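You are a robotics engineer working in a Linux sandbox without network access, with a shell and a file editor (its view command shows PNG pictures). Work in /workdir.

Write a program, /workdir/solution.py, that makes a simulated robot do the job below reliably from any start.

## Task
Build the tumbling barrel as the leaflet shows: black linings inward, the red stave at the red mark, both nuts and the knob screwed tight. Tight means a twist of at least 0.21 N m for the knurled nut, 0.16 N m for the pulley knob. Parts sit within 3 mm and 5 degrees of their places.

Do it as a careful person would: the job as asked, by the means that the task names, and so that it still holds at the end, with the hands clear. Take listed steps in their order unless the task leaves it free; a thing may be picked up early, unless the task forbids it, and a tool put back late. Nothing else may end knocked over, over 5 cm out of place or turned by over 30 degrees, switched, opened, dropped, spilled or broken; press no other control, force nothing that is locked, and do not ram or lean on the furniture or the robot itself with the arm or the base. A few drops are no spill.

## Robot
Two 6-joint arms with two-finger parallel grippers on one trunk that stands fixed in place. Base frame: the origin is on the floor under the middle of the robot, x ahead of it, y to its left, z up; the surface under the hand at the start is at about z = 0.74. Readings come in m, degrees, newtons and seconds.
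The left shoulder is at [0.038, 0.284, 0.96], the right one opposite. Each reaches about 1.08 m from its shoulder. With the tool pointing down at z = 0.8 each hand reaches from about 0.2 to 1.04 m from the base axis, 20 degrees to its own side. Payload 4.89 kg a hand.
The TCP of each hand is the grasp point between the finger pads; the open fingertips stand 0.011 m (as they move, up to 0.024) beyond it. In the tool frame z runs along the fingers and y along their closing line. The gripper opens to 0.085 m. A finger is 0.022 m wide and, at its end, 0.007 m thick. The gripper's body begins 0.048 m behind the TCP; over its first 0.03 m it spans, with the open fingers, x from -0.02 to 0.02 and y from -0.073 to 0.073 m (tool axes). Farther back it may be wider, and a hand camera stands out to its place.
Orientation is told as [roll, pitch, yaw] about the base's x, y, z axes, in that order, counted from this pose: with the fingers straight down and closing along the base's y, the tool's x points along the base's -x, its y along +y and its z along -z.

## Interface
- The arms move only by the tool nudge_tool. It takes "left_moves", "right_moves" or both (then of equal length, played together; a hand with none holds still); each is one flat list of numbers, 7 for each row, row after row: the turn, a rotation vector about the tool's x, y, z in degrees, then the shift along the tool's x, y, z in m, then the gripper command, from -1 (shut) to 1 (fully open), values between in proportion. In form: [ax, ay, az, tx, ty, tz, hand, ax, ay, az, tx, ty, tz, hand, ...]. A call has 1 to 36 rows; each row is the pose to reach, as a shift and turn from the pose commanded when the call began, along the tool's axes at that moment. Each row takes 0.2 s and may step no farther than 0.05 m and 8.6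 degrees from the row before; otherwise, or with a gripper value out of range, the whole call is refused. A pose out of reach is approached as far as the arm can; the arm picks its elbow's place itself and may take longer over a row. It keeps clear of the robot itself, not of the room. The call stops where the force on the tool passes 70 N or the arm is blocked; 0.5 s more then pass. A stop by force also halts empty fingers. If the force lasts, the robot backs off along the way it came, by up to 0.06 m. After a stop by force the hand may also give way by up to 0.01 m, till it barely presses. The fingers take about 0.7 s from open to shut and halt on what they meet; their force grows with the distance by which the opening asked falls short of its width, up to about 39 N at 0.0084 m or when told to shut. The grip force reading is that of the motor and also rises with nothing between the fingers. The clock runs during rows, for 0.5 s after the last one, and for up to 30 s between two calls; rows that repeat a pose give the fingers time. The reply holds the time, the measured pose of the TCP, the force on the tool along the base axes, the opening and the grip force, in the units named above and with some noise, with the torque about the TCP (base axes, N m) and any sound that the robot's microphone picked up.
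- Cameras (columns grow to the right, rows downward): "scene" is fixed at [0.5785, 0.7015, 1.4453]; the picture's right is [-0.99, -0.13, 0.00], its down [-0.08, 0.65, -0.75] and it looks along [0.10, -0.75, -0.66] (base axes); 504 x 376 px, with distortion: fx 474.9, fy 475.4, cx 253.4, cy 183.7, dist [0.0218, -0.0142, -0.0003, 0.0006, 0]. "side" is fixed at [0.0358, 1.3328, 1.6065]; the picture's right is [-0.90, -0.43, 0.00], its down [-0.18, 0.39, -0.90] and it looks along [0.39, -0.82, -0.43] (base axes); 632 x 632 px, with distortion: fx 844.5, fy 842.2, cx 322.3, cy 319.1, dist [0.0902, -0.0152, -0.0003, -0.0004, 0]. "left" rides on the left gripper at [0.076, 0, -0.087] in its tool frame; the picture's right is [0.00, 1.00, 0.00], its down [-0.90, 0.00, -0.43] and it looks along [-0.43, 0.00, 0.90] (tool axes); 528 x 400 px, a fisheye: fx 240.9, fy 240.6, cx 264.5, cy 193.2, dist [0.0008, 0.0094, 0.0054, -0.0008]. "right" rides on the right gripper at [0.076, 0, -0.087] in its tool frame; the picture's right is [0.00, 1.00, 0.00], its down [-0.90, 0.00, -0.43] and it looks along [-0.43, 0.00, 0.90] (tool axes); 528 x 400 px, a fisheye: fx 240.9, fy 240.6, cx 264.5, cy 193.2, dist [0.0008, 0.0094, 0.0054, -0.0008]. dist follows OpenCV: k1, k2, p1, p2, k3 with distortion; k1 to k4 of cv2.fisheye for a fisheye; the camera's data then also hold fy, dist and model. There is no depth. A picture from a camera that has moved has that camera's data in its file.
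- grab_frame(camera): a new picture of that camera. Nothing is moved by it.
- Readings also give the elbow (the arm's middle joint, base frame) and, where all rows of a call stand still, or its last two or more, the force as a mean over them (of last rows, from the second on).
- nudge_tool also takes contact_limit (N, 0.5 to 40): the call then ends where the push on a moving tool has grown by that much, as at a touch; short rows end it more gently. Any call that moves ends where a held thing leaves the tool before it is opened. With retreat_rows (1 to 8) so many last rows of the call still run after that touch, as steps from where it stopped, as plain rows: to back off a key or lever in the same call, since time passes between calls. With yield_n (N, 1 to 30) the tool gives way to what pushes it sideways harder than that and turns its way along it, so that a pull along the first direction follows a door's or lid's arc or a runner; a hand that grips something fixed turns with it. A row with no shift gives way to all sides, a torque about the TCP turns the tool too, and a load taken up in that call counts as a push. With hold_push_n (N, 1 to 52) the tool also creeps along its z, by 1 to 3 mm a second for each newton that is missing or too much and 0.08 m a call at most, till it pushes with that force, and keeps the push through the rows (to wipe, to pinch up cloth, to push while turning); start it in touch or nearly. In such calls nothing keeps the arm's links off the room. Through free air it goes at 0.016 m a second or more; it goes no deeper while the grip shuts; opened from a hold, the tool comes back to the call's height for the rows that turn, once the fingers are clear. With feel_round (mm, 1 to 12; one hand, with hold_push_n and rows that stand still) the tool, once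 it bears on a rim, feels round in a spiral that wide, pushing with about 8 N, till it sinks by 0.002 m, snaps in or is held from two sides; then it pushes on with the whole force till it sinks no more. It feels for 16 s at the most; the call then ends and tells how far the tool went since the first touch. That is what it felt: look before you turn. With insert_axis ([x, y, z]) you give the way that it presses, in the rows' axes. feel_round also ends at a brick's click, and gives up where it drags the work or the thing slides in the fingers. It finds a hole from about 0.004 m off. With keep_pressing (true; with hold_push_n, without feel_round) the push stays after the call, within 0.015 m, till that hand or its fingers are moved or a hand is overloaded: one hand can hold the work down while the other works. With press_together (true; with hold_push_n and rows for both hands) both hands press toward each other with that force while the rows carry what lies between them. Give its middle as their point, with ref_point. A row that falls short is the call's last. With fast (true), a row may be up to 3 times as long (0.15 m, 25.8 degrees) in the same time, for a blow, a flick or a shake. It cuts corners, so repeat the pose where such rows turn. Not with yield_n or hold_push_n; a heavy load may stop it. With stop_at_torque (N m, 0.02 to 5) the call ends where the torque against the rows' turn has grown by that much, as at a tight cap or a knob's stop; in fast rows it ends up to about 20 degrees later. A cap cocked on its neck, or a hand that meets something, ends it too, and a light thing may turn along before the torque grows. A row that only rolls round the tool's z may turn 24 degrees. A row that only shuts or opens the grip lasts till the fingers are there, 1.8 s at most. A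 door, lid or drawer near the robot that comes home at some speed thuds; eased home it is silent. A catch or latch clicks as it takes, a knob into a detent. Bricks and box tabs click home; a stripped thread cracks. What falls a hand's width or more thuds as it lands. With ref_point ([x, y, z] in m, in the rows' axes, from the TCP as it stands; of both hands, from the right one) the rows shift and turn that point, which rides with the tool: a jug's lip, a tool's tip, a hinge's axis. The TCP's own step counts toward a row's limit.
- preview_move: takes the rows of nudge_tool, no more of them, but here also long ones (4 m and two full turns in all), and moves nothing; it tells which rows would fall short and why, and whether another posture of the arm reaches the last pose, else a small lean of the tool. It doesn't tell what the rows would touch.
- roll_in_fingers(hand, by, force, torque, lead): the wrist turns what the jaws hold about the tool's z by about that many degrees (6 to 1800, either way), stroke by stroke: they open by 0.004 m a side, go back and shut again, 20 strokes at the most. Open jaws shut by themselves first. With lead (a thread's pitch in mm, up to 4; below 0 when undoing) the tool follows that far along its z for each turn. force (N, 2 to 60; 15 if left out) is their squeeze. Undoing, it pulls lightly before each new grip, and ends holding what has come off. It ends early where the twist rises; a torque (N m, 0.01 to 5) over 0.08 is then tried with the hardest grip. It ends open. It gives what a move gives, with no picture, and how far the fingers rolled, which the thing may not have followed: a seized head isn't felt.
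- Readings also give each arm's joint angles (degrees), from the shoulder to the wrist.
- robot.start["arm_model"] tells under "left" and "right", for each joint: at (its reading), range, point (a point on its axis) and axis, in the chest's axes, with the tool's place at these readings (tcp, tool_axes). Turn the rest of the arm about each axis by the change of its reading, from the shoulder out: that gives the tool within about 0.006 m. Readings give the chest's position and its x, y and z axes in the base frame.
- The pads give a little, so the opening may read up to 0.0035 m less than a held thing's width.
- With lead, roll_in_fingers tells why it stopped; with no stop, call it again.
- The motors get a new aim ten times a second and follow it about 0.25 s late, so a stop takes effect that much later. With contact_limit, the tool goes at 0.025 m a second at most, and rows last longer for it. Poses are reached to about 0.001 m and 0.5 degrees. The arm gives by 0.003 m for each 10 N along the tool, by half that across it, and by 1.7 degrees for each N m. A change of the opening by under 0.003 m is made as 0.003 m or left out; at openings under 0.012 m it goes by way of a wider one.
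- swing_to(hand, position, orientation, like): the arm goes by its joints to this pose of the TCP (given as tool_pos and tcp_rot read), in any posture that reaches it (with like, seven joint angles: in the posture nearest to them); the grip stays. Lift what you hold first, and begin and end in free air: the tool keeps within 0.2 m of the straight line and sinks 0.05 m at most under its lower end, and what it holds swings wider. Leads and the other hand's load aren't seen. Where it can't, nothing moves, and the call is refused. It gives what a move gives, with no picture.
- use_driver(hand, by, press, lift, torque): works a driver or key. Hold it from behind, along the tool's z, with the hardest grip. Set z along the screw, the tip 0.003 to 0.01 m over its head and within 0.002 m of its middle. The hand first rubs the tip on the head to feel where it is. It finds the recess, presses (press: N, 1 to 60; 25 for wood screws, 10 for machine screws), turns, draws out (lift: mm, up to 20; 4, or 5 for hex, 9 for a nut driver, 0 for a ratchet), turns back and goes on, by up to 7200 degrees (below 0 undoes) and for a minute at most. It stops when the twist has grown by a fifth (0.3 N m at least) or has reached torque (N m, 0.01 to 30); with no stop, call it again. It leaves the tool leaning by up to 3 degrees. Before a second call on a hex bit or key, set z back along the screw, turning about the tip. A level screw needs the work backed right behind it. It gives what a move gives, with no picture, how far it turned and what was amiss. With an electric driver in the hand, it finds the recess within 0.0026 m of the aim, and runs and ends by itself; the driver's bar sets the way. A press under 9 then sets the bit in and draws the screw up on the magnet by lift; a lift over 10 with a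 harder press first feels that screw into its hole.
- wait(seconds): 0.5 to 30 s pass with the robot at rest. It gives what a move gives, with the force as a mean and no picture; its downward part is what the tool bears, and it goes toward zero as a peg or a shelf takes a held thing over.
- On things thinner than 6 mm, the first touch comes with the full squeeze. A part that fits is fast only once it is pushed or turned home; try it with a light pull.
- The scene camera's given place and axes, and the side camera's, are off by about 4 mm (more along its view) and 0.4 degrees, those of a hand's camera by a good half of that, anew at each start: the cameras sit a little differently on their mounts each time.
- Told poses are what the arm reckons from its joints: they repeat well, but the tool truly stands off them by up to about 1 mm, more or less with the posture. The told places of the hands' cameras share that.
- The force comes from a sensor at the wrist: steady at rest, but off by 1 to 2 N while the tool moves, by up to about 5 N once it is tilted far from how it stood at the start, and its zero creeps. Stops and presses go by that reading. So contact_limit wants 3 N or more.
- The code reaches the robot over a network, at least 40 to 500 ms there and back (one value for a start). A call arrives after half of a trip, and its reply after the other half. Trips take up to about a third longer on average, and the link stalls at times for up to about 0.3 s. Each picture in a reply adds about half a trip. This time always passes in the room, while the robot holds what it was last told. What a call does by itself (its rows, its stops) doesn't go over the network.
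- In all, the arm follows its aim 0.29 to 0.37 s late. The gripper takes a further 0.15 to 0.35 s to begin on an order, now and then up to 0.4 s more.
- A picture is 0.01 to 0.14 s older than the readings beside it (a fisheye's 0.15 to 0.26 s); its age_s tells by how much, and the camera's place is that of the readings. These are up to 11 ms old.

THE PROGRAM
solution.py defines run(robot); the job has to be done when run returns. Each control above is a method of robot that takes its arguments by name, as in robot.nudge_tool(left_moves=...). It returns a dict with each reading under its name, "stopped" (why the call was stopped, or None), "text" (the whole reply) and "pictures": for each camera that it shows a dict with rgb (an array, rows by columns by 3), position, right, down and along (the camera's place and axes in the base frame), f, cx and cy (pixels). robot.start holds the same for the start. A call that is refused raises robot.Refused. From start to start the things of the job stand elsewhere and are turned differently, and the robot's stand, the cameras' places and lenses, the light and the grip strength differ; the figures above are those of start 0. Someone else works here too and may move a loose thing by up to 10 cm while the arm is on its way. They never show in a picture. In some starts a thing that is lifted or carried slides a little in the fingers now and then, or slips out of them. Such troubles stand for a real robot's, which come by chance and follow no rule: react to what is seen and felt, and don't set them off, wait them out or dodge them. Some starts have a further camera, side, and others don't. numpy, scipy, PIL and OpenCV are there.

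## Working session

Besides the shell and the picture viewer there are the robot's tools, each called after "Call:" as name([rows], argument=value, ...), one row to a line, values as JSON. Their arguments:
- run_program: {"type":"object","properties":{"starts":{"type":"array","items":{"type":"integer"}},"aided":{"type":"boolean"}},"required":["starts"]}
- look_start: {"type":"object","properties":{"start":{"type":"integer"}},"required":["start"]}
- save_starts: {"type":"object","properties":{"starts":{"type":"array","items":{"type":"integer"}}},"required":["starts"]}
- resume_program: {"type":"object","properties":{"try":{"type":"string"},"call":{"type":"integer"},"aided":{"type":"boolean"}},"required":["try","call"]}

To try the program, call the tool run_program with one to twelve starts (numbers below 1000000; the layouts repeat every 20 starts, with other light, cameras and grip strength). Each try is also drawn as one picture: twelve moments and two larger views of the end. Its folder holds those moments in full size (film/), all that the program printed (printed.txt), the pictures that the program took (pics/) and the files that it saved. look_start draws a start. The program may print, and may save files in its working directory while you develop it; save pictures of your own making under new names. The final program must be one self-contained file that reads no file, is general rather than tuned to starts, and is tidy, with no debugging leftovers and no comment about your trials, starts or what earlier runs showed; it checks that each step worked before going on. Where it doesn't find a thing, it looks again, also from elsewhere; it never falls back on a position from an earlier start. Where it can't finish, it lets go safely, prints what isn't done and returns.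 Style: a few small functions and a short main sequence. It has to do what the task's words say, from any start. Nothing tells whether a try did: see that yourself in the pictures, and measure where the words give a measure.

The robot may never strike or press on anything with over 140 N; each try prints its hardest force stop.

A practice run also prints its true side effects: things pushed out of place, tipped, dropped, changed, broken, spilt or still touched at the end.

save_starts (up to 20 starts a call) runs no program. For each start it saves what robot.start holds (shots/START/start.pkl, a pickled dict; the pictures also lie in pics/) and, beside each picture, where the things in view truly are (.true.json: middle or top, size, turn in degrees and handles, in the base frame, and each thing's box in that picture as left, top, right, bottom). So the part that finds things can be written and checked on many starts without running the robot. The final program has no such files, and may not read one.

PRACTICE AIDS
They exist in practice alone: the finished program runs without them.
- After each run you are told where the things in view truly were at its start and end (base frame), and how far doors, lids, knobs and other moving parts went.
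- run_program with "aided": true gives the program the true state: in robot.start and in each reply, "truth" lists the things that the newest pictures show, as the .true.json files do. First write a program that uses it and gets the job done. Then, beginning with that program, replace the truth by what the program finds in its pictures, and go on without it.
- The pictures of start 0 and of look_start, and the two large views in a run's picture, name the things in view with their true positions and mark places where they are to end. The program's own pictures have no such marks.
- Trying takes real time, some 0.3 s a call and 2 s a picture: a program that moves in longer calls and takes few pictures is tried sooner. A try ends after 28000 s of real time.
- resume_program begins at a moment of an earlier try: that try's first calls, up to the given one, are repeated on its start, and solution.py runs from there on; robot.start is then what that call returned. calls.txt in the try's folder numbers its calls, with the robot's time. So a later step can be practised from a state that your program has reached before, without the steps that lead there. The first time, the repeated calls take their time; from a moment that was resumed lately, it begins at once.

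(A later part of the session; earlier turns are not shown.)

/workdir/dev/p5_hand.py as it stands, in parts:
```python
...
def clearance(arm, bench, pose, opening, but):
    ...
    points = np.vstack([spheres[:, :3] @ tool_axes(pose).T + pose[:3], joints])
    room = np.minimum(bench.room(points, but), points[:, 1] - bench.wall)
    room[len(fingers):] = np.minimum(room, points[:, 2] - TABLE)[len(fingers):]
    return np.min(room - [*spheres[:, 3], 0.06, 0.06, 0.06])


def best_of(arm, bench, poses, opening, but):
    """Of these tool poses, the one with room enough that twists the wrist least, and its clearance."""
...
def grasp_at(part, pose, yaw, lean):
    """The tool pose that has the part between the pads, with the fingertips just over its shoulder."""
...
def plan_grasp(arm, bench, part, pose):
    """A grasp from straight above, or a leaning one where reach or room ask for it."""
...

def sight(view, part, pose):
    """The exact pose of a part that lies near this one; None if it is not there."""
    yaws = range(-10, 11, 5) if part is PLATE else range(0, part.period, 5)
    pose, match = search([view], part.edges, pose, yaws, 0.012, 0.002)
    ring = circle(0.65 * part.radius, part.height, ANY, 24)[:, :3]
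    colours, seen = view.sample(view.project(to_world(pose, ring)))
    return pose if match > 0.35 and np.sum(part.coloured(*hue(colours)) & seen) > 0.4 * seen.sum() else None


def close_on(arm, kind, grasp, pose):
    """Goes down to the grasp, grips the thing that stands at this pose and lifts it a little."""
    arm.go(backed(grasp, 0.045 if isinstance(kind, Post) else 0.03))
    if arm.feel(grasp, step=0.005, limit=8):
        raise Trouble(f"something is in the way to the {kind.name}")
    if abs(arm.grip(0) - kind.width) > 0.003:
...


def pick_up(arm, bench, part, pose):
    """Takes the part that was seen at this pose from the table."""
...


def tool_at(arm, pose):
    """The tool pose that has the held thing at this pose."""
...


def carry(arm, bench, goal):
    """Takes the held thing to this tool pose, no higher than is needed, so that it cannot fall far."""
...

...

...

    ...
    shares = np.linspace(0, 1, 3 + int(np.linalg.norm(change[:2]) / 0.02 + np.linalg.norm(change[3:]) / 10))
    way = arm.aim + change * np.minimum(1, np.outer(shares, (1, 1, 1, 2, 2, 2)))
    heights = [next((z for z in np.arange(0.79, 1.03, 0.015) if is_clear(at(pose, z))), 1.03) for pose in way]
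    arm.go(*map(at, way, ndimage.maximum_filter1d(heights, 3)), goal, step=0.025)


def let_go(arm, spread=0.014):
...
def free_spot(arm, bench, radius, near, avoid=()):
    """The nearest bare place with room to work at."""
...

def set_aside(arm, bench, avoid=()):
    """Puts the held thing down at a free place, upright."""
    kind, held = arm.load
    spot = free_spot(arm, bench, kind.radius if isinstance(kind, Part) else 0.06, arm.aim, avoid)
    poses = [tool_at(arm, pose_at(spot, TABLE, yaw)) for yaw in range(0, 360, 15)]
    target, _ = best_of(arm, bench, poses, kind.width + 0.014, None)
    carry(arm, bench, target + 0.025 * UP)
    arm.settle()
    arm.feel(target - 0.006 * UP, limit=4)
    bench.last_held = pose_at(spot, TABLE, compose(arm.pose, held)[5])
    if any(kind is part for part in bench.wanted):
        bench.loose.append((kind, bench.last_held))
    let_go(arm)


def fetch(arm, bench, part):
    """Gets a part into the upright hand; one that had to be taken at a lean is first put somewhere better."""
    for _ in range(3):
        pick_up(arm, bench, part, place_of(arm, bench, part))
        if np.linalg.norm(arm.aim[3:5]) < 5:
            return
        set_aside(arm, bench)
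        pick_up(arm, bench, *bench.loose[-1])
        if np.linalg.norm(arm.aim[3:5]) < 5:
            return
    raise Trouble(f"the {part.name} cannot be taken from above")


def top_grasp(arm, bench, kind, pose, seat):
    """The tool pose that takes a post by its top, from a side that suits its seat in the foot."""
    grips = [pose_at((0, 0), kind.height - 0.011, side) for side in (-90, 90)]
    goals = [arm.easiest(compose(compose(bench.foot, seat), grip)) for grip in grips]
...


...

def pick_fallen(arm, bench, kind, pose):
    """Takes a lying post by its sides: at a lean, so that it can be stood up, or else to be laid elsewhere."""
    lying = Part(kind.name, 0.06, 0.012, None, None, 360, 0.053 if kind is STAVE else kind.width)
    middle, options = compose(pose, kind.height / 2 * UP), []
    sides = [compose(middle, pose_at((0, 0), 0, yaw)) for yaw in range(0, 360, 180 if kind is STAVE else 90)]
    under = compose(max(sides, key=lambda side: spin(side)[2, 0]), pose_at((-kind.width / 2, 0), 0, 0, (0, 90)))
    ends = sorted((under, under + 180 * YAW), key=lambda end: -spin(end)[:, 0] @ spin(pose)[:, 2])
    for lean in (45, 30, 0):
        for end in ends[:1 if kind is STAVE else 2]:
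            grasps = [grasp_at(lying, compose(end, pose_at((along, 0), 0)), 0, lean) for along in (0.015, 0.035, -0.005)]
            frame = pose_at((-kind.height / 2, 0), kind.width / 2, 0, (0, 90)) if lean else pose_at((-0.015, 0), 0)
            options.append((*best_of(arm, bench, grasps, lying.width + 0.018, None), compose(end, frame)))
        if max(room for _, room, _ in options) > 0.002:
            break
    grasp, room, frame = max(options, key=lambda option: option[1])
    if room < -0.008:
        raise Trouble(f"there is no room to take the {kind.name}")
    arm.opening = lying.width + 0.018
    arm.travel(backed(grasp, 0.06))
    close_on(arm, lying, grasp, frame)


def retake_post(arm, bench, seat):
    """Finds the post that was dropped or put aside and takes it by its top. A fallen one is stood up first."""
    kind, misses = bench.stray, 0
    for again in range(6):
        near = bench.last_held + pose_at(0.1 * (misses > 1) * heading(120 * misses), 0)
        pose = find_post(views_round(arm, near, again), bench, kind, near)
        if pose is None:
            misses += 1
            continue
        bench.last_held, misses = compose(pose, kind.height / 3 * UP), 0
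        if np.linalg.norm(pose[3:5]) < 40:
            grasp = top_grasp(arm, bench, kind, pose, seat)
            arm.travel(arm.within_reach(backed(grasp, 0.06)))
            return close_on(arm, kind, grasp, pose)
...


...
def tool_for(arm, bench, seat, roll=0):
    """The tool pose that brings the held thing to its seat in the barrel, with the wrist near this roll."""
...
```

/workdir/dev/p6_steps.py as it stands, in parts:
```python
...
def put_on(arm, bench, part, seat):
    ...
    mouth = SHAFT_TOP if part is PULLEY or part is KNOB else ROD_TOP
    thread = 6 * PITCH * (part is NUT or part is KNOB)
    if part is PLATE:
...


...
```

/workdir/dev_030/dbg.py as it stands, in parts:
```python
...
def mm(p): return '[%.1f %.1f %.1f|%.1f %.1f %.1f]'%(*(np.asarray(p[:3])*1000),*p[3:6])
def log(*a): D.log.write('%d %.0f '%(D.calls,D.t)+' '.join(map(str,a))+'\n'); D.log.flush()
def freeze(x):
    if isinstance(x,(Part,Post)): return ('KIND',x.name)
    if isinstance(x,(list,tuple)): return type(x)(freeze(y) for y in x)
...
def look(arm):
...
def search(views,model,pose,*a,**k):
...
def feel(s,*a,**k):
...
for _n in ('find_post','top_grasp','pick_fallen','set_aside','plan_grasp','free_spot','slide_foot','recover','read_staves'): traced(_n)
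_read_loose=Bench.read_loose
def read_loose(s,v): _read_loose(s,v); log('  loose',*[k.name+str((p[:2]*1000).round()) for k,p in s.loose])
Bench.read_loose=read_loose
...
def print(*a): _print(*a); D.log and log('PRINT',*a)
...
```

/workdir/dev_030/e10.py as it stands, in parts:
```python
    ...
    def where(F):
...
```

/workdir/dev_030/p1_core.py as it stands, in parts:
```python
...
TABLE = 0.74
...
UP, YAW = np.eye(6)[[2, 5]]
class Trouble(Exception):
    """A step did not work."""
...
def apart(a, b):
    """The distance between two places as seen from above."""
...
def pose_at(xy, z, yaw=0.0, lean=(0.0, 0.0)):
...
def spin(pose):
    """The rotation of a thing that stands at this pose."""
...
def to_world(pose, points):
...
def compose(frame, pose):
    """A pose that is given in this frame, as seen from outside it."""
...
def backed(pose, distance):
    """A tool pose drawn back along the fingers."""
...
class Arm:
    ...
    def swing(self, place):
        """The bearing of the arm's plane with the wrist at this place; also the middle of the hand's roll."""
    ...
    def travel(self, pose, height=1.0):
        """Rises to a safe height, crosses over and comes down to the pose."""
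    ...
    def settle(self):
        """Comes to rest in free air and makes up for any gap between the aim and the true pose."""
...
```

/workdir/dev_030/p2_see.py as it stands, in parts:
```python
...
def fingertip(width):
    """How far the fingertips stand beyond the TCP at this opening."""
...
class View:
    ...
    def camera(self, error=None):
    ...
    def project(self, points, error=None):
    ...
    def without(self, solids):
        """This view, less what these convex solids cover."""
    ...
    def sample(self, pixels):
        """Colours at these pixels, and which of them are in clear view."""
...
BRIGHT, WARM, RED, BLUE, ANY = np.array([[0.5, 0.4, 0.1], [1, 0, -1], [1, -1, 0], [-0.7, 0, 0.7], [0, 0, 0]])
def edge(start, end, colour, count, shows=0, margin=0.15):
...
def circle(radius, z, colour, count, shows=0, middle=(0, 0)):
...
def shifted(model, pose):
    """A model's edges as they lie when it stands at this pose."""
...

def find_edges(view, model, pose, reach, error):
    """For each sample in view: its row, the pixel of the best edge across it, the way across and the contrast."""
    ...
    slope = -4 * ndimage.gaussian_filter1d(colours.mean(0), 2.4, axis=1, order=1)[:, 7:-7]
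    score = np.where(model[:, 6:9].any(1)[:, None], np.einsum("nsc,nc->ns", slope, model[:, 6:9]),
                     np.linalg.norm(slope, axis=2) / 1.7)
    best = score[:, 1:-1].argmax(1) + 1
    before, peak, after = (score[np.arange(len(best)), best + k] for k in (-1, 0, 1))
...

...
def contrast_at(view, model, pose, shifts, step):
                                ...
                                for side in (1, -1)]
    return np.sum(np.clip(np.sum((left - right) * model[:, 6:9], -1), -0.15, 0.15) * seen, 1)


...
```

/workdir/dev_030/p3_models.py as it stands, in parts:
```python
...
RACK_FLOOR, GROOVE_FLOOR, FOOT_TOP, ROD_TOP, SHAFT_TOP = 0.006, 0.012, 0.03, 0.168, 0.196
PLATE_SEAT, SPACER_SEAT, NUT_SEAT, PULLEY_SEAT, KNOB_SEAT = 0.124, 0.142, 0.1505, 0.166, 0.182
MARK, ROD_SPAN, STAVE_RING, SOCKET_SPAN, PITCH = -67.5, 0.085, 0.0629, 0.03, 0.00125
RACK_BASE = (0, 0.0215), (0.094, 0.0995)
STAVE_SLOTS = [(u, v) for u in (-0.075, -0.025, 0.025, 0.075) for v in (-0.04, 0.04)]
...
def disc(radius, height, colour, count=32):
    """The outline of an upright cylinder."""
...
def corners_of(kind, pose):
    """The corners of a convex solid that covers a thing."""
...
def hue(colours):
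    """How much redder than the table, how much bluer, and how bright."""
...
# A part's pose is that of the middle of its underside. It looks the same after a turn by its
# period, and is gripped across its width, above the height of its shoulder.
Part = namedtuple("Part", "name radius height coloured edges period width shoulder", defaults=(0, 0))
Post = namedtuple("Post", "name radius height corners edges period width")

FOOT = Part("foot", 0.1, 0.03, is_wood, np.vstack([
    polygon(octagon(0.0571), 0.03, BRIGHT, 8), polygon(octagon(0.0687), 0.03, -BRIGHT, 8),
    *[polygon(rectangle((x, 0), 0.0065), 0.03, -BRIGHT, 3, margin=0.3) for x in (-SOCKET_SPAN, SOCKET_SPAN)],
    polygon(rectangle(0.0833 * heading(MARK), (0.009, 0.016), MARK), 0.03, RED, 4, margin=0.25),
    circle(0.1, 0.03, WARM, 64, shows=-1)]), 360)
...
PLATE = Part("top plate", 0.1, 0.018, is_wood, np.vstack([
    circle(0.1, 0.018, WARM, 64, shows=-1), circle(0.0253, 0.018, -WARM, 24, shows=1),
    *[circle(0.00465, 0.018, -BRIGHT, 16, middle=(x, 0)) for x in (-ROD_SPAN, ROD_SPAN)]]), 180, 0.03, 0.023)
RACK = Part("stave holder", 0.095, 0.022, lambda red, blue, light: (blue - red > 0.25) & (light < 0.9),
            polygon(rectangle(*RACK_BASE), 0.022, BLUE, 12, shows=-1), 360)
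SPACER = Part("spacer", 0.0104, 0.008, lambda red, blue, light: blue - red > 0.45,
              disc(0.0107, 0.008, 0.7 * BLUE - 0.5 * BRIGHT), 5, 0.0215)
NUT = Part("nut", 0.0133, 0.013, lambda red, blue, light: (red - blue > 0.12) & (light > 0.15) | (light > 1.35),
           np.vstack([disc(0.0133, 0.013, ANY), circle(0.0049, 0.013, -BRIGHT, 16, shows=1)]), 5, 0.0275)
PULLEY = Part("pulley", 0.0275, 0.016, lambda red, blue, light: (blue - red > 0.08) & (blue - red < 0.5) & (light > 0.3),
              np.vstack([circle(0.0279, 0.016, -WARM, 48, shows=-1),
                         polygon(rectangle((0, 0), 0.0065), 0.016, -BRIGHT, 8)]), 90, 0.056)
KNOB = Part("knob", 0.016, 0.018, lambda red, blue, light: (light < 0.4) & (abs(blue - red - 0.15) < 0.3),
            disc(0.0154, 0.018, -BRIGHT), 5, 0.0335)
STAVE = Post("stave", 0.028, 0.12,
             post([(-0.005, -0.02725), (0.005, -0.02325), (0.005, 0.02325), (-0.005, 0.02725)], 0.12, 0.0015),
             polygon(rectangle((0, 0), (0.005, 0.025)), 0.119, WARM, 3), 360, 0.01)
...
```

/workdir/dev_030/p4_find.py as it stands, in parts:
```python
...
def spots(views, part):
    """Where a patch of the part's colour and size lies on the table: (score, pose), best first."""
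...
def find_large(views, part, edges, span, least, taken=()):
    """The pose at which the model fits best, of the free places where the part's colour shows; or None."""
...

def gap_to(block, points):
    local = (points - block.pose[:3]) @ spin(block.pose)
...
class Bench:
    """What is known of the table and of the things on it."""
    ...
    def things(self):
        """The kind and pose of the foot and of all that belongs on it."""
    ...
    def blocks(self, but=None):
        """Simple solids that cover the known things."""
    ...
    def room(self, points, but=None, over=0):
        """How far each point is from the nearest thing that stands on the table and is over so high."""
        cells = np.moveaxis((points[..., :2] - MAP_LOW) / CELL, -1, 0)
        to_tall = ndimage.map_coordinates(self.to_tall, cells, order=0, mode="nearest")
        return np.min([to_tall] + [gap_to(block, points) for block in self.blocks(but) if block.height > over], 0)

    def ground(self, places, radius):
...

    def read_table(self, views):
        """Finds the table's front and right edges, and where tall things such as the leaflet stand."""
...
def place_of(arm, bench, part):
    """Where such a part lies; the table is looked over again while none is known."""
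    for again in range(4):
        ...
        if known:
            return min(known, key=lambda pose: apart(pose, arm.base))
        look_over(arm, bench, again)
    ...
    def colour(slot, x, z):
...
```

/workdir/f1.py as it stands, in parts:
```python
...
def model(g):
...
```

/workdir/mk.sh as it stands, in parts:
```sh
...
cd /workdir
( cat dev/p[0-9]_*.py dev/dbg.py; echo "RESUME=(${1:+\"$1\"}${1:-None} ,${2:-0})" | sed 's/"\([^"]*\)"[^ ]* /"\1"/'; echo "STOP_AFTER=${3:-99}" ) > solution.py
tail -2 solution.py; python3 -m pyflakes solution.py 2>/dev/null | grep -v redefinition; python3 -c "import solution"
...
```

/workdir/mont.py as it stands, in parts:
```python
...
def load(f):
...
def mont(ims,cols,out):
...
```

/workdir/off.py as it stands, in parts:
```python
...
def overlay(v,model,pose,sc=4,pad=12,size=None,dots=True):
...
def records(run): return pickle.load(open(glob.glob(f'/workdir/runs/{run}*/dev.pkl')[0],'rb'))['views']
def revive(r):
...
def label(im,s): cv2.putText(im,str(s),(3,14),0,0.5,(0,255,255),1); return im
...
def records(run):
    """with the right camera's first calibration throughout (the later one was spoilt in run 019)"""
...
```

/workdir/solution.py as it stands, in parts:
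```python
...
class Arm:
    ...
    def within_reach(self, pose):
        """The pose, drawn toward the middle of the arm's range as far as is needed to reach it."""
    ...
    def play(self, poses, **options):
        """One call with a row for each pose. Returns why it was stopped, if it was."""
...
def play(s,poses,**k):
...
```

View /workdir/v/a.png

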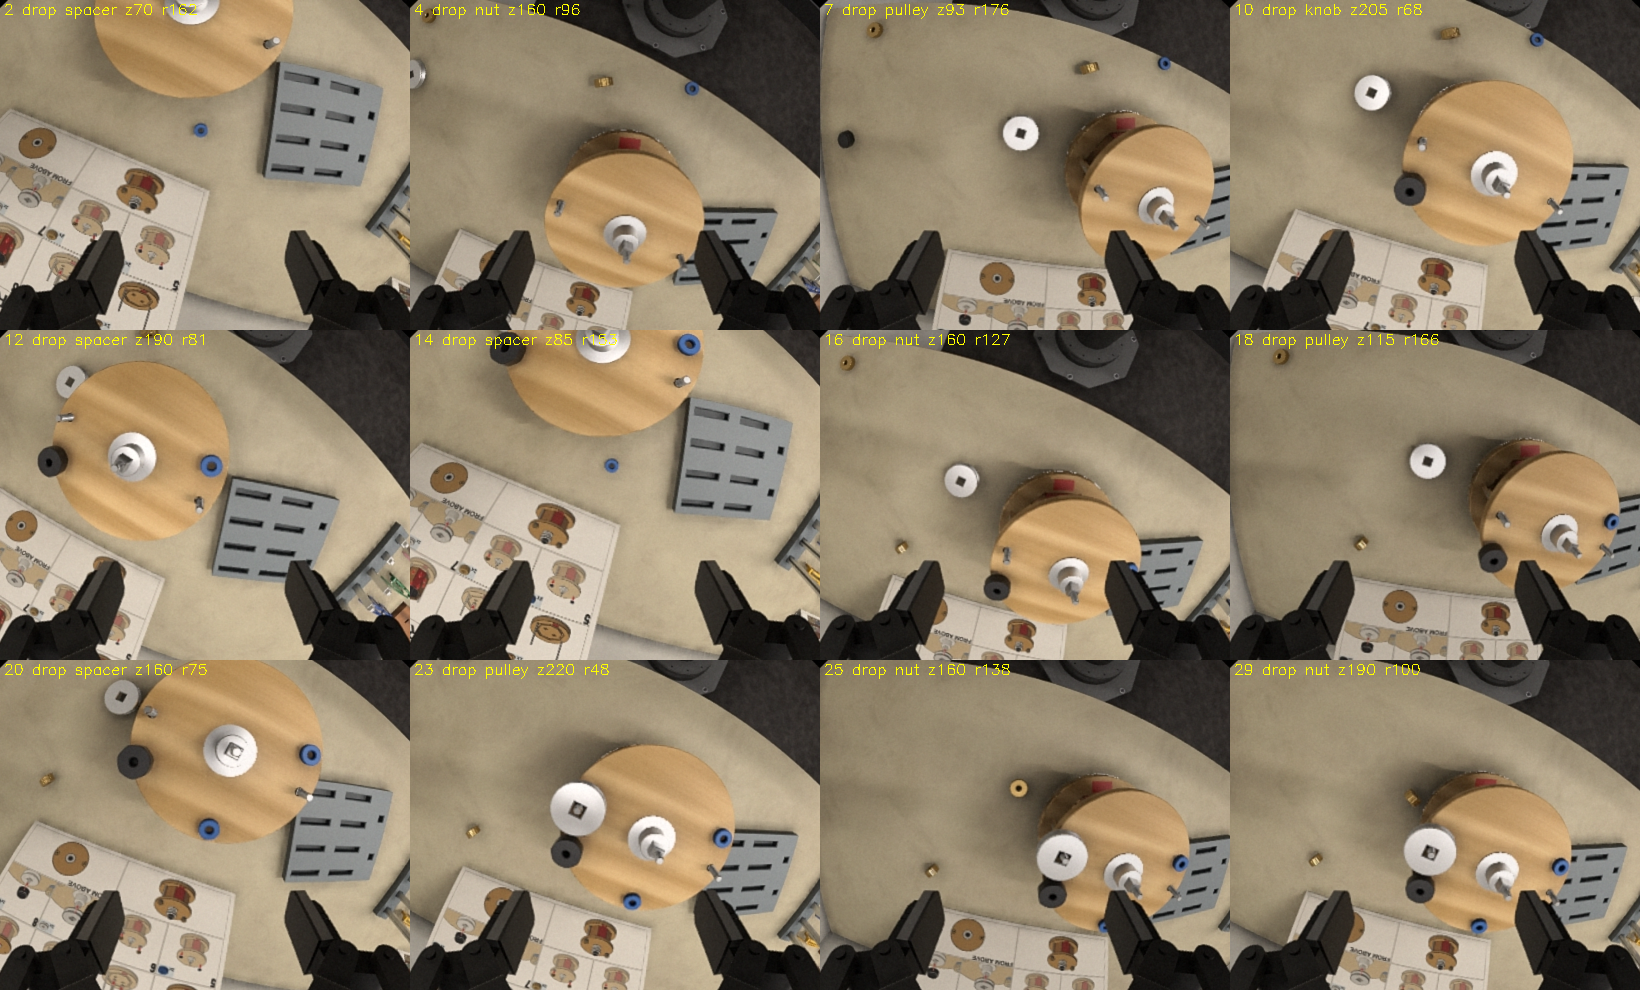

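```bash
cd /workdir && python3 - <<'E'
def sub(f,a,b):
    s=open(f).read(); assert s.count(a)==1,(f,a,s.count(a)); open(f,'w').write(s.replace(a,b))
def between(f,a,b,new):
    s=open(f).read(); i=s.index(a); j=s.index(b,i); open(f,'w').write(s[:i]+new+s[j:])
f='dev/p2_see.py'
sub(f,"""    return np.sum(np.clip(np.sum((left - right) * model[:, 6:9], -1), -0.15, 0.15) * seen, 1)
""","""    return np.sum(np.clip(agreement(left - right, model[:, 6:9]), -0.15, 0.15) * seen, 1)
""")
sub(f,"""    score = np.where(model[:, 6:9].any(1)[:, None], np.einsum("nsc,nc->ns", slope, model[:, 6:9]),
                     np.linalg.norm(slope, axis=2) / 1.7)
""","""    score = agreement(slope, model[:, None, 6:9])
""")
sub(f,'''def find_edges(''','''def agreement(change, colour):
    """How much a change of colour across an edge goes the expected way."""
    return np.where(colour.any(-1), np.sum(change * colour, -1), np.linalg.norm(change, axis=-1) / 1.7)


def find_edges(''')
f='dev/p3_models.py'
sub(f,"""# period, and is gripped across its width, above the height of its shoulder.
Part = namedtuple("Part", "name radius height coloured edges period width shoulder", defaults=(0, 0))
Post = namedtuple("Post", "name radius height corners edges period width")
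""","""# period, and is gripped across its width, above the height of its shoulder. For one that does not
# stand right, raised is what it becomes by the quarter turn that brings its x axis up.
Part = namedtuple("Part", "name radius height coloured edges period width shoulder raised", defaults=(0, 0, None))
Post = namedtuple("Post", "name radius height corners edges period width raised", defaults=(None,))
""")
s=open(f).read()+'''

def on_its_rim(part):
    """A round part as it lies on its rim, with its top toward x."""
    rings = [circle(part.radius, z, ANY, 24, shows=1) for z in (0, part.height)]
    faces = [np.hstack([ring[:, :9], [side * UP[:3]] * len(ring)]) for ring, side in zip(rings, (-1, 1))]
    sides = [edge((0, y, 0), (0, y, part.height), ANY, 8) for y in (-part.radius, part.radius)]
    edges = shifted(np.vstack(rings + faces + sides), pose_at((-part.height / 2, 0), part.radius, 0, (0, 90)))
    return part._replace(height=2 * part.radius, edges=edges, period=360 if part is KNOB else 180,
                         shoulder=part.radius - 0.01, raised=part)


def on_its_side(kind, pose):
    """A fallen post as a part that lies with its top toward x, and that part's pose."""
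    gripped = kind._replace(width=0.053 if kind is STAVE else kind.width)
    sides = [compose(pose, kind.height / 2 * UP + yaw * YAW) for yaw in range(0, 360, kind.period // 2)]
    under = compose(max(sides, key=lambda side: spin(side)[2, 0]), pose_at((-kind.width / 2, 0), 0, 0, (0, 90)))
    return Part(kind.name, 0.06, kind.width, None, None, kind.period, gripped.width, 0, gripped), under + 180 * YAW
'''
open(f,'w').write(s)
f='dev/p4_find.py'
sub(f,'''def gap_to(block''','''def find_part(views, part, pose, span, step=0.002):
    """How a round part lies about this pose: its kind, its pose and how well it matches. It may be on its rim."""
    ways = [(part, range(0, part.period, 5), 0.65 * part.radius, part.height),
            (on_its_rim(part), range(-90, 90, 12), 0.3 * part.height, part.radius)]
    found = []
    for kind, yaws, radius, z in ways:
        at, match = search(views, kind.edges, pose, yaws, span, step)
        samples = [view.sample(view.project(to_world(at, circle(radius, z, ANY, 24)[:, :3]))) for view in views]
        colours = np.vstack([colours[seen] for colours, seen in samples])
        found.append((kind, at, match * (np.sum(part.coloured(*hue(colours)) ) > 0.4 * len(colours))))
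        if found[0][2] > 0.8:
            break
    return max(found, key=lambda option: option[2])


def gap_to(block''')
sub(f,'''        """How far each point is from the nearest thing that stands on the table and is over so high."""''','''        """How far each point is from the nearest thing that reaches higher than this over the table."""''')
sub(f,"""        return np.min([to_tall] + [gap_to(block, points) for block in self.blocks(but) if block.height > over], 0)
""","""        blocks = [block for block in self.blocks(but) if block.pose[2] + block.height > TABLE + over + 0.001]
        return np.min([to_tall] + [gap_to(block, points) for block in blocks], 0)
""")
between(f,"    def read_loose(","    def read_table(",'''    def lacks(self, part):
        return sum(kind is part for kind, _ in self.loose) < sum(kind is part for kind in self.wanted)

    def read_loose(self, views):
        """Finds the parts that still lie on the table. Each place goes to the part that suits it best."""
        plate = find_large(views, PLATE, PLATE.edges, 0.012, 0.38, [self.foot]) if PLATE in self.wanted else None
        self.loose = [] if plate is None else [(PLATE, plate)]
        barrel = FOOT._replace(height=FOOT_TOP if PLATE in self.wanted else NUT_SEAT)
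        beside = [view.without([corners_of(barrel, self.foot)]) for view in views]
        found = [(score, part, pose) for part in (SPACER, NUT, PULLEY, KNOB) if self.lacks(part)
                 for score, pose in spots(beside, part) if score > 0.35 and apart(pose, self.foot) > 0.1]
        for _, part, pose in sorted(found, key=lambda spot: -spot[0]):
            if self.lacks(part) and all(apart(pose, other) > max(kind.radius, part.radius) for kind, other in self.loose):
                self.loose.append((part, pose))
        for part, seat in ((SPACER, None), (NUT, NUT_SEAT + THREAD), (PULLEY, PULLEY_SEAT), (KNOB, KNOB_SEAT + THREAD)):
            if self.lacks(part) and PLATE not in self.wanted:
                self.read_on_top(views, part, seat)

    def read_on_top(self, views, part, seat):
        """Looks for a part that has fallen on the top plate, on the holder or over its seat."""
        known = [corners_of(*thing) for thing in self.things() if thing[0].radius < 0.03 and isinstance(thing[0], Part)]
        views = [view.without(known) for view in sorted(views, key=lambda view: apart(view.camera()[0], self.foot))[:3]]
        places = [self.foot + z * UP for z in (SPACER_SEAT, seat) if z] + [self.rack + RACK.height * UP]
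        _, pose, match = max((find_part(views, part, place, 0.1, 0.003) for place in places), key=lambda found: found[2])
        self.loose += [(part, pose)] * int(match > 0.45)

''')
sub(f,'''    """Where such a part lies; the table is looked over again while none is known."""''','''    """Where such a part lies, any on the barrel first; the table is looked over again while none is known."""''')
sub(f,"return min(known, key=lambda pose: apart(pose, arm.base))","return min(known, key=lambda pose: apart(pose, arm.base) - 10 * pose[2])")
f='dev/p3_models.py'
sub(f,"MARK, ROD_SPAN, STAVE_RING, SOCKET_SPAN, PITCH = -67.5, 0.085, 0.0629, 0.03, 0.00125\n","MARK, ROD_SPAN, STAVE_RING, SOCKET_SPAN = -67.5, 0.085, 0.0629, 0.03\nPITCH, THREAD = 0.00125, 0.0075\n")
f='dev/p6_steps.py'
sub(f,"thread = 6 * PITCH * (part is NUT or part is KNOB)","thread = THREAD * (part is NUT or part is KNOB)")
f='dev/p5_hand.py'
sub(f,"""    room = np.minimum(bench.room(points, but), points[:, 1] - bench.wall)
    room[len(fingers):] = np.minimum(room, points[:, 2] - TABLE)[len(fingers):]
    return np.min(room - [*spheres[:, 3], 0.06, 0.06, 0.06])
""","""    room = np.minimum(bench.room(points, but), points[:, 2] - TABLE)
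    room[:len(fingers)] = bench.room(points[:len(fingers)], but, 0 if but is None else but[2] - TABLE)
    return np.min(np.minimum(room, points[:, 1] - bench.wall) - [*spheres[:, 3], 0.06, 0.06, 0.06])
""")
between(f,"def sight(","def close_on(",'''def sight(view, part, pose):
    """The kind and exact pose of a part that was seen near this pose. An upturned knob shows its hole."""
    if part is PLATE:
        kind, pose, match = part, *search([view], part.edges, pose, range(-10, 11, 5), 0.012, 0.002)
    else:
        kind, pose, match = find_part([view], part, pose, 0.014)
    if match < 0.35:
        raise Trouble(f"the {part.name} is no longer where it was")
    hole, face = (view.sample(view.project(to_world(pose, circle(radius, part.height, ANY, 12)[:, :3])))[0].mean()
                  for radius in (0.0015, 0.009))
    return KNOB._replace(raised=on_its_rim(KNOB)) if kind is KNOB and hole < 0.6 * face else kind, pose


''')
between(f,"def pick_up(","def tool_at(",'''def pick_fallen(arm, bench, kind, pose):
    """Takes a thing that does not stand right by its sides: at a lean, to turn it up, or else to lay it elsewhere."""
    is_post, options = isinstance(kind.raised, Post), []
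    arm.opening = kind.width + 0.018
    for lean in (45, 30, 0) if is_post else (45, 0):
        for yaw in range(0, 360, max(kind.period, 15)):
            end = pose + yaw * YAW
            places = [compose(end, pose_at((x, 0), 0)) for x in ((0.015, 0.035, -0.005) if is_post else (lean / 7000,))]
            grasp, room = best_of(arm, bench, [grasp_at(kind, place, 0, lean) for place in places], arm.opening, pose)
            options.append((room, lean, grasp, end))
        if max(option[0] for option in options) > 0.002:
            break
    room, lean, grasp, end = max(options, key=lambda option: option[0])
    if room < -0.008:
        raise Trouble(f"there is no room to take the {kind.name}")
    arm.travel(backed(grasp, 0.06))
    if lean:
        kind, end = kind.raised, compose(end, pose_at((-kind.raised.height / 2, 0), kind.height / 2, 0, (0, 90)))
    close_on(arm, kind, grasp, end)


def pick_up(arm, bench, part, pose):
    """Takes the loose part that was seen at this pose."""
    grasp = plan_grasp(arm, bench, part, pose)
    bench.loose = [item for item in bench.loose if item[1] is not pose]
    arm.opening = part.width + 0.022
    arm.travel(backed(grasp, 0.06))
    kind, seen = sight(look(arm), part, pose)
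    if kind is part:
        close_on(arm, part, grasp + pose_at(seen - pose, 0), seen)
    else:
        pick_fallen(arm, bench, kind, seen)


''')
sub(f,"""    way = arm.aim + change * np.minimum(1, np.outer(shares, (1, 1, 1, 2, 2, 2)))
""","""    way = arm.aim + change * np.minimum(1, np.outer(shares, (1, 1, 1, 2, 2, 2)))
    swings = np.array([arm.swing(pose) for pose in way])
    way[:, 5] += swings - swings[0] - (swings[-1] - swings[0]) * np.minimum(1, 2 * shares)
""")
between(f,"def set_aside(","def top_grasp(",'''def set_aside(arm, bench, avoid=()):
    """Puts the held thing down at a free place; if it has yet to be turned up, with room for that."""
    kind, held = arm.load
    parts = [part for part in bench.wanted if part.name == kind.name][:1]
    spot = free_spot(arm, bench, kind.radius if parts and not kind.raised else 0.06, arm.aim, avoid)
    places = [pose_at(spot, TABLE, yaw) for yaw in range(0, 360, 15)]
    if kind.raised:
        rooms = [best_of(arm, bench, [grasp_at(kind, place, 0, 45)], kind.width + 0.018, None)[1] for place in places]
        places = [place for place, room in zip(places, rooms) if room >= min(0.005, max(rooms))]
    target, _ = best_of(arm, bench, [tool_at(arm, place) for place in places], kind.width + 0.014, None)
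    carry(arm, bench, target + 0.025 * UP)
    arm.settle()
    arm.feel(target - 0.006 * UP, limit=4)
    bench.last_held = pose_at(spot, TABLE, compose(arm.pose, held)[5])
    bench.loose += [(part, bench.last_held) for part in parts]
    let_go(arm)


def fetch(arm, bench, part):
    """Gets a part upright into the upright hand. One that had to be taken otherwise is first put down anew."""
    pose = place_of(arm, bench, part)
    for _ in range(6):
        pick_up(arm, bench, part, pose)
        if arm.load[0] is part and np.linalg.norm(arm.aim[3:5]) < 5:
            return
        set_aside(arm, bench)
        pose = bench.last_held
    raise Trouble(f"the {part.name} cannot be taken from above")


''')
s=open(f).read(); i=s.index('def pick_fallen(arm, bench, kind, pose):\n    """Takes a lying post'); j=s.index('def retake_post(')
open(f,'w').write(s[:i]+s[j:])
sub(f,"""        pick_fallen(arm, bench, kind, pose)
        set_aside(arm, bench)
""","""        pick_fallen(arm, bench, *on_its_side(kind, pose))
        set_aside(arm, bench)
        bench.last_held = compose(bench.last_held, pose_at((-0.01, 0), 0))
""")
f='dev/dbg.py'
sub(f,"    if isinstance(x,(Part,Post)): return ('KIND',x.name)","    if isinstance(x,(Part,Post)): return ('KIND',x.name)")
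s=open(f).read()
s=s.replace("_read_loose=Bench.read_loose","""_find_part=find_part
def find_part(*a):
    r=_find_part(*a); log('  find_part',r[0].name,'RIM' if r[0].raised else '','%.2f'%r[2],mm(r[1])); return r
_read_loose=Bench.read_loose""")
open(f,'w').write(s)
E
sed -i 's/np.sum(part.coloured(\*hue(colours)) ) >/np.sum(part.coloured(*hue(colours))) >/' dev/p4_find.py
cat > f41.py <<'E'
# find_part on all stored pick_up views
from off import *
import off,time
S=[];_s=off.search
def s2(*a,**k):
    r=_s(*a,**k); S.append(r[1]); return r
off.search=s2
out={}
for run in sys.argv[1:]:
  R=records(run)
  for r in R:
    if r['who']!='pick_up': continue
    v,b=revive(r)
    c=compose(v.pose,-0.06*UP); part=None
    for k in (SPACER,NUT,PULLEY,KNOB):
        if abs(r['width']-k.width-0.022)<0.0015: part=k
    if part is None: continue
    tip=compose(c,-(fingertip(part.width)-0.005)*UP)
    S.clear(); pose=pose_at(tip,TABLE)
    try: kind,p=sight(v,part,pose)
    except Trouble: kind=None
    L=on_its_rim(part); m2=S[1] if len(S)>1 else _s([v],L.edges,pose,range(-90,90,12),0.014,0.002)[1]
    tag='none' if kind is None else 'flat' if kind is part else 'UPTURNED' if kind.height==part.height else 'RIM'
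    hole,face=(v.sample(v.project(to_world(p,circle(rad,part.height,ANY,12)[:,:3])))[0].mean() for rad in (.0015,.009))
    out.setdefault(part.name,[]).append('%.2f/%.2f'%(S[0],m2)+('h%.1f'%(hole/face) if part is KNOB else '')+('' if tag=='flat' else ' %s(%s:%d)'%(tag,run,r['n'])))
for k,x in out.items(): print(k,', '.join(x))
E
time python3 f41.py 030_start2{0,1,2,3,4,5} 031_start25 $(ls runs | grep ^022)
```

```text
spacer 1.00/0.52, 1.00/0.50, 1.00/0.53, 1.00/0.55, 1.00/0.48, 1.00/0.47, 1.00/0.60, 0.97/0.50, 1.00/0.45, 1.00/0.48, 1.00/0.53, 1.00/0.47, 1.00/0.47, 0.97/0.45, 1.00/0.50, 1.00/0.53, 0.97/0.57, 1.00/0.48, 1.00/0.42, 1.00/0.50, 1.00/0.55, 1.00/0.48, 1.00/0.52, 1.00/0.55, 1.00/0.47, 1.00/0.44, 1.00/0.45, 1.00/0.64, 1.00/0.69, 0.97/0.61, 1.00/0.50, 1.00/0.50, 0.12/0.47 none(022_start13:41), 1.00/0.55, 1.00/0.45, 1.00/0.45, 1.00/0.61, 1.00/0.45, 1.00/0.42, 1.00/0.52, 1.00/0.53, 1.00/0.47, 1.00/0.55, 1.00/0.48, 1.00/0.55, 1.00/0.45, 1.00/0.56, 1.00/0.48, 1.00/0.48, 1.00/0.45, 1.00/0.47, 1.00/0.55, 1.00/0.53, 1.00/0.48, 1.00/0.44
nut 0.93/0.44, 0.95/0.45, 0.85/0.56, 0.82/0.47, 0.92/0.39, 0.95/0.52, 0.95/0.55, 0.88/0.40, 0.93/0.47, 0.87/0.47, 0.88/0.48, 0.95/0.50, 0.90/0.61, 0.92/0.45, 0.93/0.48, 1.00/0.44, 0.35/0.50 RIM(031_start25:15), 0.95/0.52, 0.88/0.45, 0.88/0.53, 0.95/0.50, 0.50/0.53 RIM(031_start25:30), 0.88/0.50, 0.80/0.47, 0.93/0.44, 0.85/0.52, 0.88/0.39, 0.92/0.59, 0.90/0.61, 0.93/0.48, 0.93/0.40, 0.87/0.42, 0.95/0.55, 0.95/0.50, 0.93/0.47, 0.87/0.42, 0.90/0.58, 0.80/0.44, 0.78/0.42, 0.88/0.44, 0.93/0.47, 0.97/0.34, 0.93/0.44
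pulley 0.89/0.44, 0.97/0.55, 0.89/0.44, 0.87/0.40, 0.80/0.37, 0.66/0.43, 0.85/0.44, 0.98/0.40, 0.97/0.32, 0.95/0.40, 1.00/0.42, 0.90/0.38, 0.98/0.37, 0.87/0.43, 0.90/0.38, 0.94/0.50, 0.93/0.43, 0.15/0.50 none(031_start25:26), 1.00/0.39, 0.90/0.37, 0.74/0.48, 0.90/0.38, 0.92/0.48, 0.95/0.39, 0.89/0.44, 0.98/0.53, 0.97/0.42, 0.94/0.44, 0.84/0.42, 0.87/0.47, 0.83/0.37, 0.76/0.37, 0.94/0.42, 0.85/0.39, 0.98/0.34, 0.97/0.48
knob 0.88/0.35h1.0, 0.81/0.45h1.0, 0.81/0.50h1.0, 0.66/0.47h1.0, 0.72/0.41h1.0, 0.88/0.39h1.0, 0.72/0.40h1.0, 0.47/0.32h0.0 UPTURNED(030_start23:108), 0.47/0.38h0.0 UPTURNED(030_start23:117), 0.44/0.41h0.1 UPTURNED(030_start23:126), 0.53/0.36h0.0 UPTURNED(030_start23:135), 0.50/0.42h0.1 UPTURNED(030_start23:144), 0.31/0.45h0.0 none(030_start23:153), 0.84/0.34h1.0, 0.62/0.45h1.0, 0.91/0.58h1.0, 0.75/0.39h1.0, 0.91/0.60h1.0, 0.72/0.41h1.0, 0.69/0.44h0.9, 0.81/0.40h1.0, 0.72/0.44h1.0, 0.69/0.45h1.0, 0.84/0.45h1.0, 0.69/0.42h0.9, 0.88/0.53h1.0, 0.66/0.47h0.9, 0.88/0.37h1.0, 0.78/0.37h1.0, 0.88/0.44h1.0, 0.72/0.55h1.0, 0.88/0.37h1.0, 0.78/0.40h1.0, 0.91/0.40h1.0, 0.72/0.38h1.0
real	0m46.051s
user	0m42.095s
sys	0m1.465s
```

```bash
cd /workdir && cat > f42.py <<'E'
from off import *
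ims=[]
for run,n,part in (('031_start25',15,NUT),('031_start25',30,NUT),('031_start25',3,NUT),('030_start23',153,KNOB),('030_start23',100,KNOB),('031_start25',1,SPACER)):
    r=records(run)[n]; v,b=revive(r); tip=compose(v.pose,-(0.06+fingertip(part.width)-0.005)*UP); pose=pose_at(tip,TABLE)
    for k,y in ((part,[0]),(on_its_rim(part),range(-90,90,12))):
        p,m=search([v],k.edges,pose,y,0.014,0.002); rows,px,ac,ct=find_edges(v,k.edges,p,1.5,v.arm.camera_error)
        print(n,k.raised is not None,'%.2f'%m,np.percentile(ct,[10,30,50,80]).round(3))
        ims.append(label(overlay(v,k.edges,p,size=260,pad=14),'%d %.2f'%(n,m)))
mont(ims,6,'v/a.png')
E
python3 f42.py
```

```text
15 False 0.35 [0.009 0.015 0.023 0.104]
15 True 0.50 [0.048 0.081 0.104 0.152]
30 False 0.50 [0.011 0.014 0.021 0.061]
30 True 0.53 [0.024 0.031 0.043 0.105]
3 False 1.00 [0.054 0.074 0.093 0.127]
3 True 0.44 [0.016 0.054 0.07  0.164]
153 False 0.31 [0.004 0.021 0.027 0.043]
153 True 0.45 [0.006 0.025 0.032 0.115]
100 False 0.72 [0.084 0.135 0.183 0.222]
100 True 0.40 [0.008 0.014 0.04  0.13 ]
1 False 1.00 [0.141 0.147 0.152 0.158]
1 True 0.42 [0.018 0.031 0.07  0.112]
```

View /workdir/v/a.png

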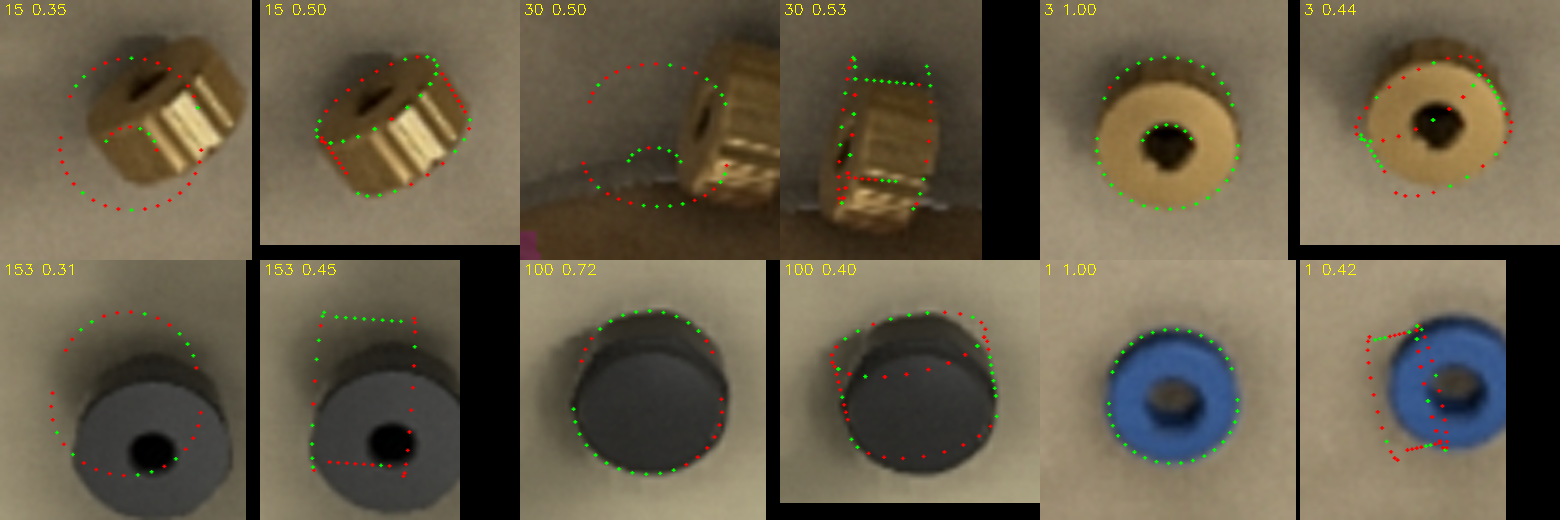

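```bash
cd /workdir && python3 - <<'E'
def sub(f,a,b):
    s=open(f).read(); assert s.count(a)==1,(f,a,s.count(a)); open(f,'w').write(s.replace(a,b))
def between(f,a,b,new):
    s=open(f).read(); i=s.index(a); j=s.index(b,i); open(f,'w').write(s[:i]+new+s[j:])
f='dev/p3_models.py'
between(f,"def on_its_rim(","def on_its_side(",'''def rims(part):
    """Points just inside both rims of a round part."""
    return np.vstack([circle(0.45 * part.width, z, ANY, 20) for z in (0.0007, part.height - 0.0007)])[:, :3]


def on_its_rim(part):
    """A round part as it lies on its rim, with its top toward x."""
    return part._replace(height=part.width, period=360 if part is KNOB else 180, shoulder=part.radius - 0.01, raised=part)


''')
s=open(f).read()+'''

UPTURNED_KNOB = KNOB._replace(edges=np.vstack([disc(0.0163, 0.018, -BRIGHT), circle(0.0047, 0.018, -BRIGHT, 16)]),
                              raised=on_its_rim(KNOB))
'''
open(f,'w').write(s)
f='dev/p4_find.py'
between(f,"def find_part(","def gap_to(",'''def coloured_share(views, part, points):
    """The share of these points, as far as they are in view, that have the part's colour."""
    colours, seen = (np.concatenate(each, -1 - k) for k, each in zip((1, 0), zip(*[view.sample(view.project(points)) for view in views])))
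    return np.sum(part.coloured(*hue(colours)) & seen, -1) / np.maximum(seen.sum(-1), seen.shape[-1] / 2)


def find_flat(views, part, pose, span, step):
    """The kind and pose of a round part that lies flat about this pose, and a score for it of up to 2."""
    found = []
    for kind in (KNOB, UPTURNED_KNOB) if part is KNOB else (part,):
        at, match = search(views, kind.edges, pose, range(0, kind.period, 5), span, step)
        found.append((at, match * (match > 0.35) + coloured_share(views, part, to_world(at, rims(part)))))
    pose, score = max(found, key=lambda option: option[1])
    hole, face = (sum(view.sample(view.project(to_world(pose, circle(radius, part.height, ANY, 12)[:, :3])))[0].mean()
                      for view in views) for radius in (0.0015, 0.009))
    return UPTURNED_KNOB if part is KNOB and hole < 0.6 * face else part, pose, score


def find_lying(views, part, pose, span, step):
    """The pose at which a round part on its rim best covers its colour about this pose, and how well."""
    offsets = np.arange(-span, span + step / 2, step)
    shifts = np.stack(np.meshgrid(offsets, offsets, [0.0]), -1).reshape(-1, 1, 3)
    points, yaws = to_world(pose_at((-part.height / 2, 0), part.width / 2, 0, (0, 90)), rims(part)), np.arange(-90, 90, 7.5)
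    scores = np.array([coloured_share(views, part, to_world(pose + yaw * YAW, points) + shifts) for yaw in yaws])
    smooth = ndimage.gaussian_filter(scores.reshape(len(yaws), len(offsets), -1), 0.8, mode=("wrap", "constant", "constant"))
    i, j = np.unravel_index(smooth.argmax(), scores.shape)
    return pose + pose_at(shifts[j, 0], 0, yaws[i]), scores[i, j]


''')
sub(f,"""    colours, seen = (np.concatenate(each, -1 - k) for k, each in zip((1, 0), zip(*[view.sample(view.project(points)) for view in views])))
    return np.sum(part.coloured(*hue(colours)) & seen, -1) / np.maximum(seen.sum(-1), seen.shape[-1] / 2)
""","""    samples = [view.sample(view.project(points)) for view in views]
    coloured = sum(np.sum(part.coloured(*hue(colours)) & seen, -1) for colours, seen in samples)
    return coloured / np.maximum(sum(seen.sum(-1) for _, seen in samples), points.shape[-2] / 2)
""")
sub(f,"""        _, pose, match = max((find_part(views, part, place, 0.1, 0.003) for place in places), key=lambda found: found[2])
        self.loose += [(part, pose)] * int(match > 0.45)
""","""        _, pose, score = max((find_flat(views, part, place, 0.1, 0.003) for place in places), key=lambda found: found[2])
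        self.loose += [(part, pose)] * int(score > 1.2)
""")
f='dev/p5_hand.py'
between(f,"def sight(","def close_on(",'''def sight(view, part, pose):
    """The kind and exact pose of a part that was seen near this pose."""
    if part is PLATE:
        seen, match = search([view], part.edges, pose, range(-10, 11, 5), 0.012, 0.002)
        if match > 0.35:
            return part, seen
    else:
        kind, seen, score = find_flat([view], part, pose, 0.02, 0.002)
        if score > 1.2:
            return kind, seen
        seen, score = find_lying([view], part, pose, 0.021, 0.0015)
        if score > 0.7:
            return on_its_rim(part), seen
    raise Trouble(f"the {part.name} is no longer where it was")


''')
f='dev/dbg.py'
between(f,"_find_part=find_part","_read_loose=Bench",'''_find_flat=find_flat
def find_flat(*a):
    r=_find_flat(*a); log('  find_flat',r[0].name,'UPTURNED' if r[0].raised else '','%.2f'%r[2],mm(r[1])); return r
_find_lying=find_lying
def find_lying(*a):
    r=_find_lying(*a); log('  find_lying','%.2f'%r[1],mm(r[0])); return r
''')
E
cat > f41.py <<'E'
# sight on all stored pick_up views
from off import *
out={}
for run in sys.argv[1:]:
  R=records(run)
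  for r in R:
    if r['who']!='pick_up': continue
    v,b=revive(r)
    c=compose(v.pose,-0.06*UP); part=None
    for k in (SPACER,NUT,PULLEY,KNOB):
        if abs(r['width']-k.width-0.022)<0.0015: part=k
    if part is None: continue
    tip=compose(c,-(fingertip(part.width)-0.005)*UP); pose=pose_at(tip,TABLE)
    kind,p,s=find_flat([v],part,pose,.02,.002); sh=coloured_share([v],part,to_world(p,rims(part)))
    t='%.2f+%.2f'%(s-sh,sh)+('U' if kind.raised else '')
    if s<1.45: t+=' L%.2f(%s:%d)'%(find_lying([v],part,pose,.021,.0015)[1],run,r['n'])
    out.setdefault(part.name,[]).append((s,t))
for k,x in out.items(): print(k,len(x),', '.join(t for s,t in sorted(x)[:14]))
E
time python3 f41.py 030_start2{0,1,2,3,4,5} 031_start25 $(ls runs | grep ^022)
```

```text
spacer 55 0.00+0.00 L0.00(022_start13:41), 0.97+1.00, 0.97+1.00, 0.97+1.00, 0.97+1.00, 1.00+1.00, 1.00+1.00, 1.00+1.00, 1.00+1.00, 1.00+1.00, 1.00+1.00, 1.00+1.00, 1.00+1.00, 1.00+1.00
nut 43 0.00+0.47 L1.00(031_start25:15), 0.47+0.97, 0.77+1.00, 0.80+1.00, 0.80+1.00, 0.82+1.00, 0.85+1.00, 0.85+1.00, 0.87+1.00, 0.87+1.00, 0.87+1.00, 0.88+1.00, 0.88+1.00, 0.88+1.00
pulley 36 0.00+0.00 L0.07(031_start25:26), 0.66+1.00, 0.74+1.00, 0.76+1.00, 0.80+1.00, 0.85+0.95, 0.83+1.00, 0.84+1.00, 0.85+1.00, 0.87+1.00, 0.87+1.00, 0.87+1.00, 0.89+1.00, 0.89+1.00
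knob 35 0.81+0.23U L0.40(030_start23:153), 0.66+0.80, 0.66+0.85, 0.78+0.72, 0.62+0.90, 0.72+0.85, 0.69+0.90, 0.69+0.90, 0.69+0.90, 0.72+0.88, 0.72+0.88, 0.72+0.90, 0.72+0.90, 0.81+0.82
real	0m26.117s
user	0m23.001s
sys	0m0.958s
```

```bash
cd /workdir && python3 - <<'E'
def sub(f,a,b):
    s=open(f).read(); assert s.count(a)==1,(f,a,s.count(a)); open(f,'w').write(s.replace(a,b))
sub('dev/p5_hand.py',"        if score > 1.2:\n","        if score > (1.55 if part is NUT else 1):\n")
sub('dev/p4_find.py',"int(score > 1.2)","int(score > (1.55 if part is NUT else 1.2))")
E
cat > dev/e15.py <<'E'
# lay or drop parts wrongly, then let the program go on
rng=np.random.default_rng()
_put_on=put_on
def put_on(arm,bench,part,seat):
    mode=MODES.get(D.index)
    if not mode or bench.attempt: return _put_on(arm,bench,part,seat)
    if mode=='drop':
        fetch(arm,bench,part)
        target=tool_for(arm,bench,seat,150*(part.name in('nut','knob')))
        way=[]; arm.go=lambda *p,**k: way.extend(arm.rows_to(*p,**k))
        carry(arm,bench,arm.within_reach(target+(1-target[2])*UP)); del arm.go
        high=[i for i,p in enumerate(way) if apart(p,bench.foot)<0.11]; i=max(5,rng.choice(high))
        arm.go(*way[:i-3]); arm.load=None; arm.opening=arm.width+0.004
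        arm.play((way[i-3:i+2]+[way[-1]]*3)[:5]); log('DROP',part.name,mm(way[i-1]))
    else:
        fetch(arm,bench,part); kind=part._replace(raised=on_its_rim(part)); arm.load=kind,arm.load[1]; set_aside(arm,bench); pose=bench.loose.pop()[1]
        pick_fallen(arm,bench,kind,pose); set_aside(arm,bench); pose=bench.loose.pop()[1]
        if mode=='flip': pick_fallen(arm,bench,on_its_rim(part),pose); set_aside(arm,bench)
    raise Trouble('test '+mode)
E
./mk.sh 030_start25 15; (cat dev/e15.py; echo "MODES={15:'rim',16:'drop',17:'drop',18:'rim',24:'rim',25:'flip'}") >> solution.py
```

```text
RESUME=("030_start25",15)
STOP_AFTER=99
call 339
```

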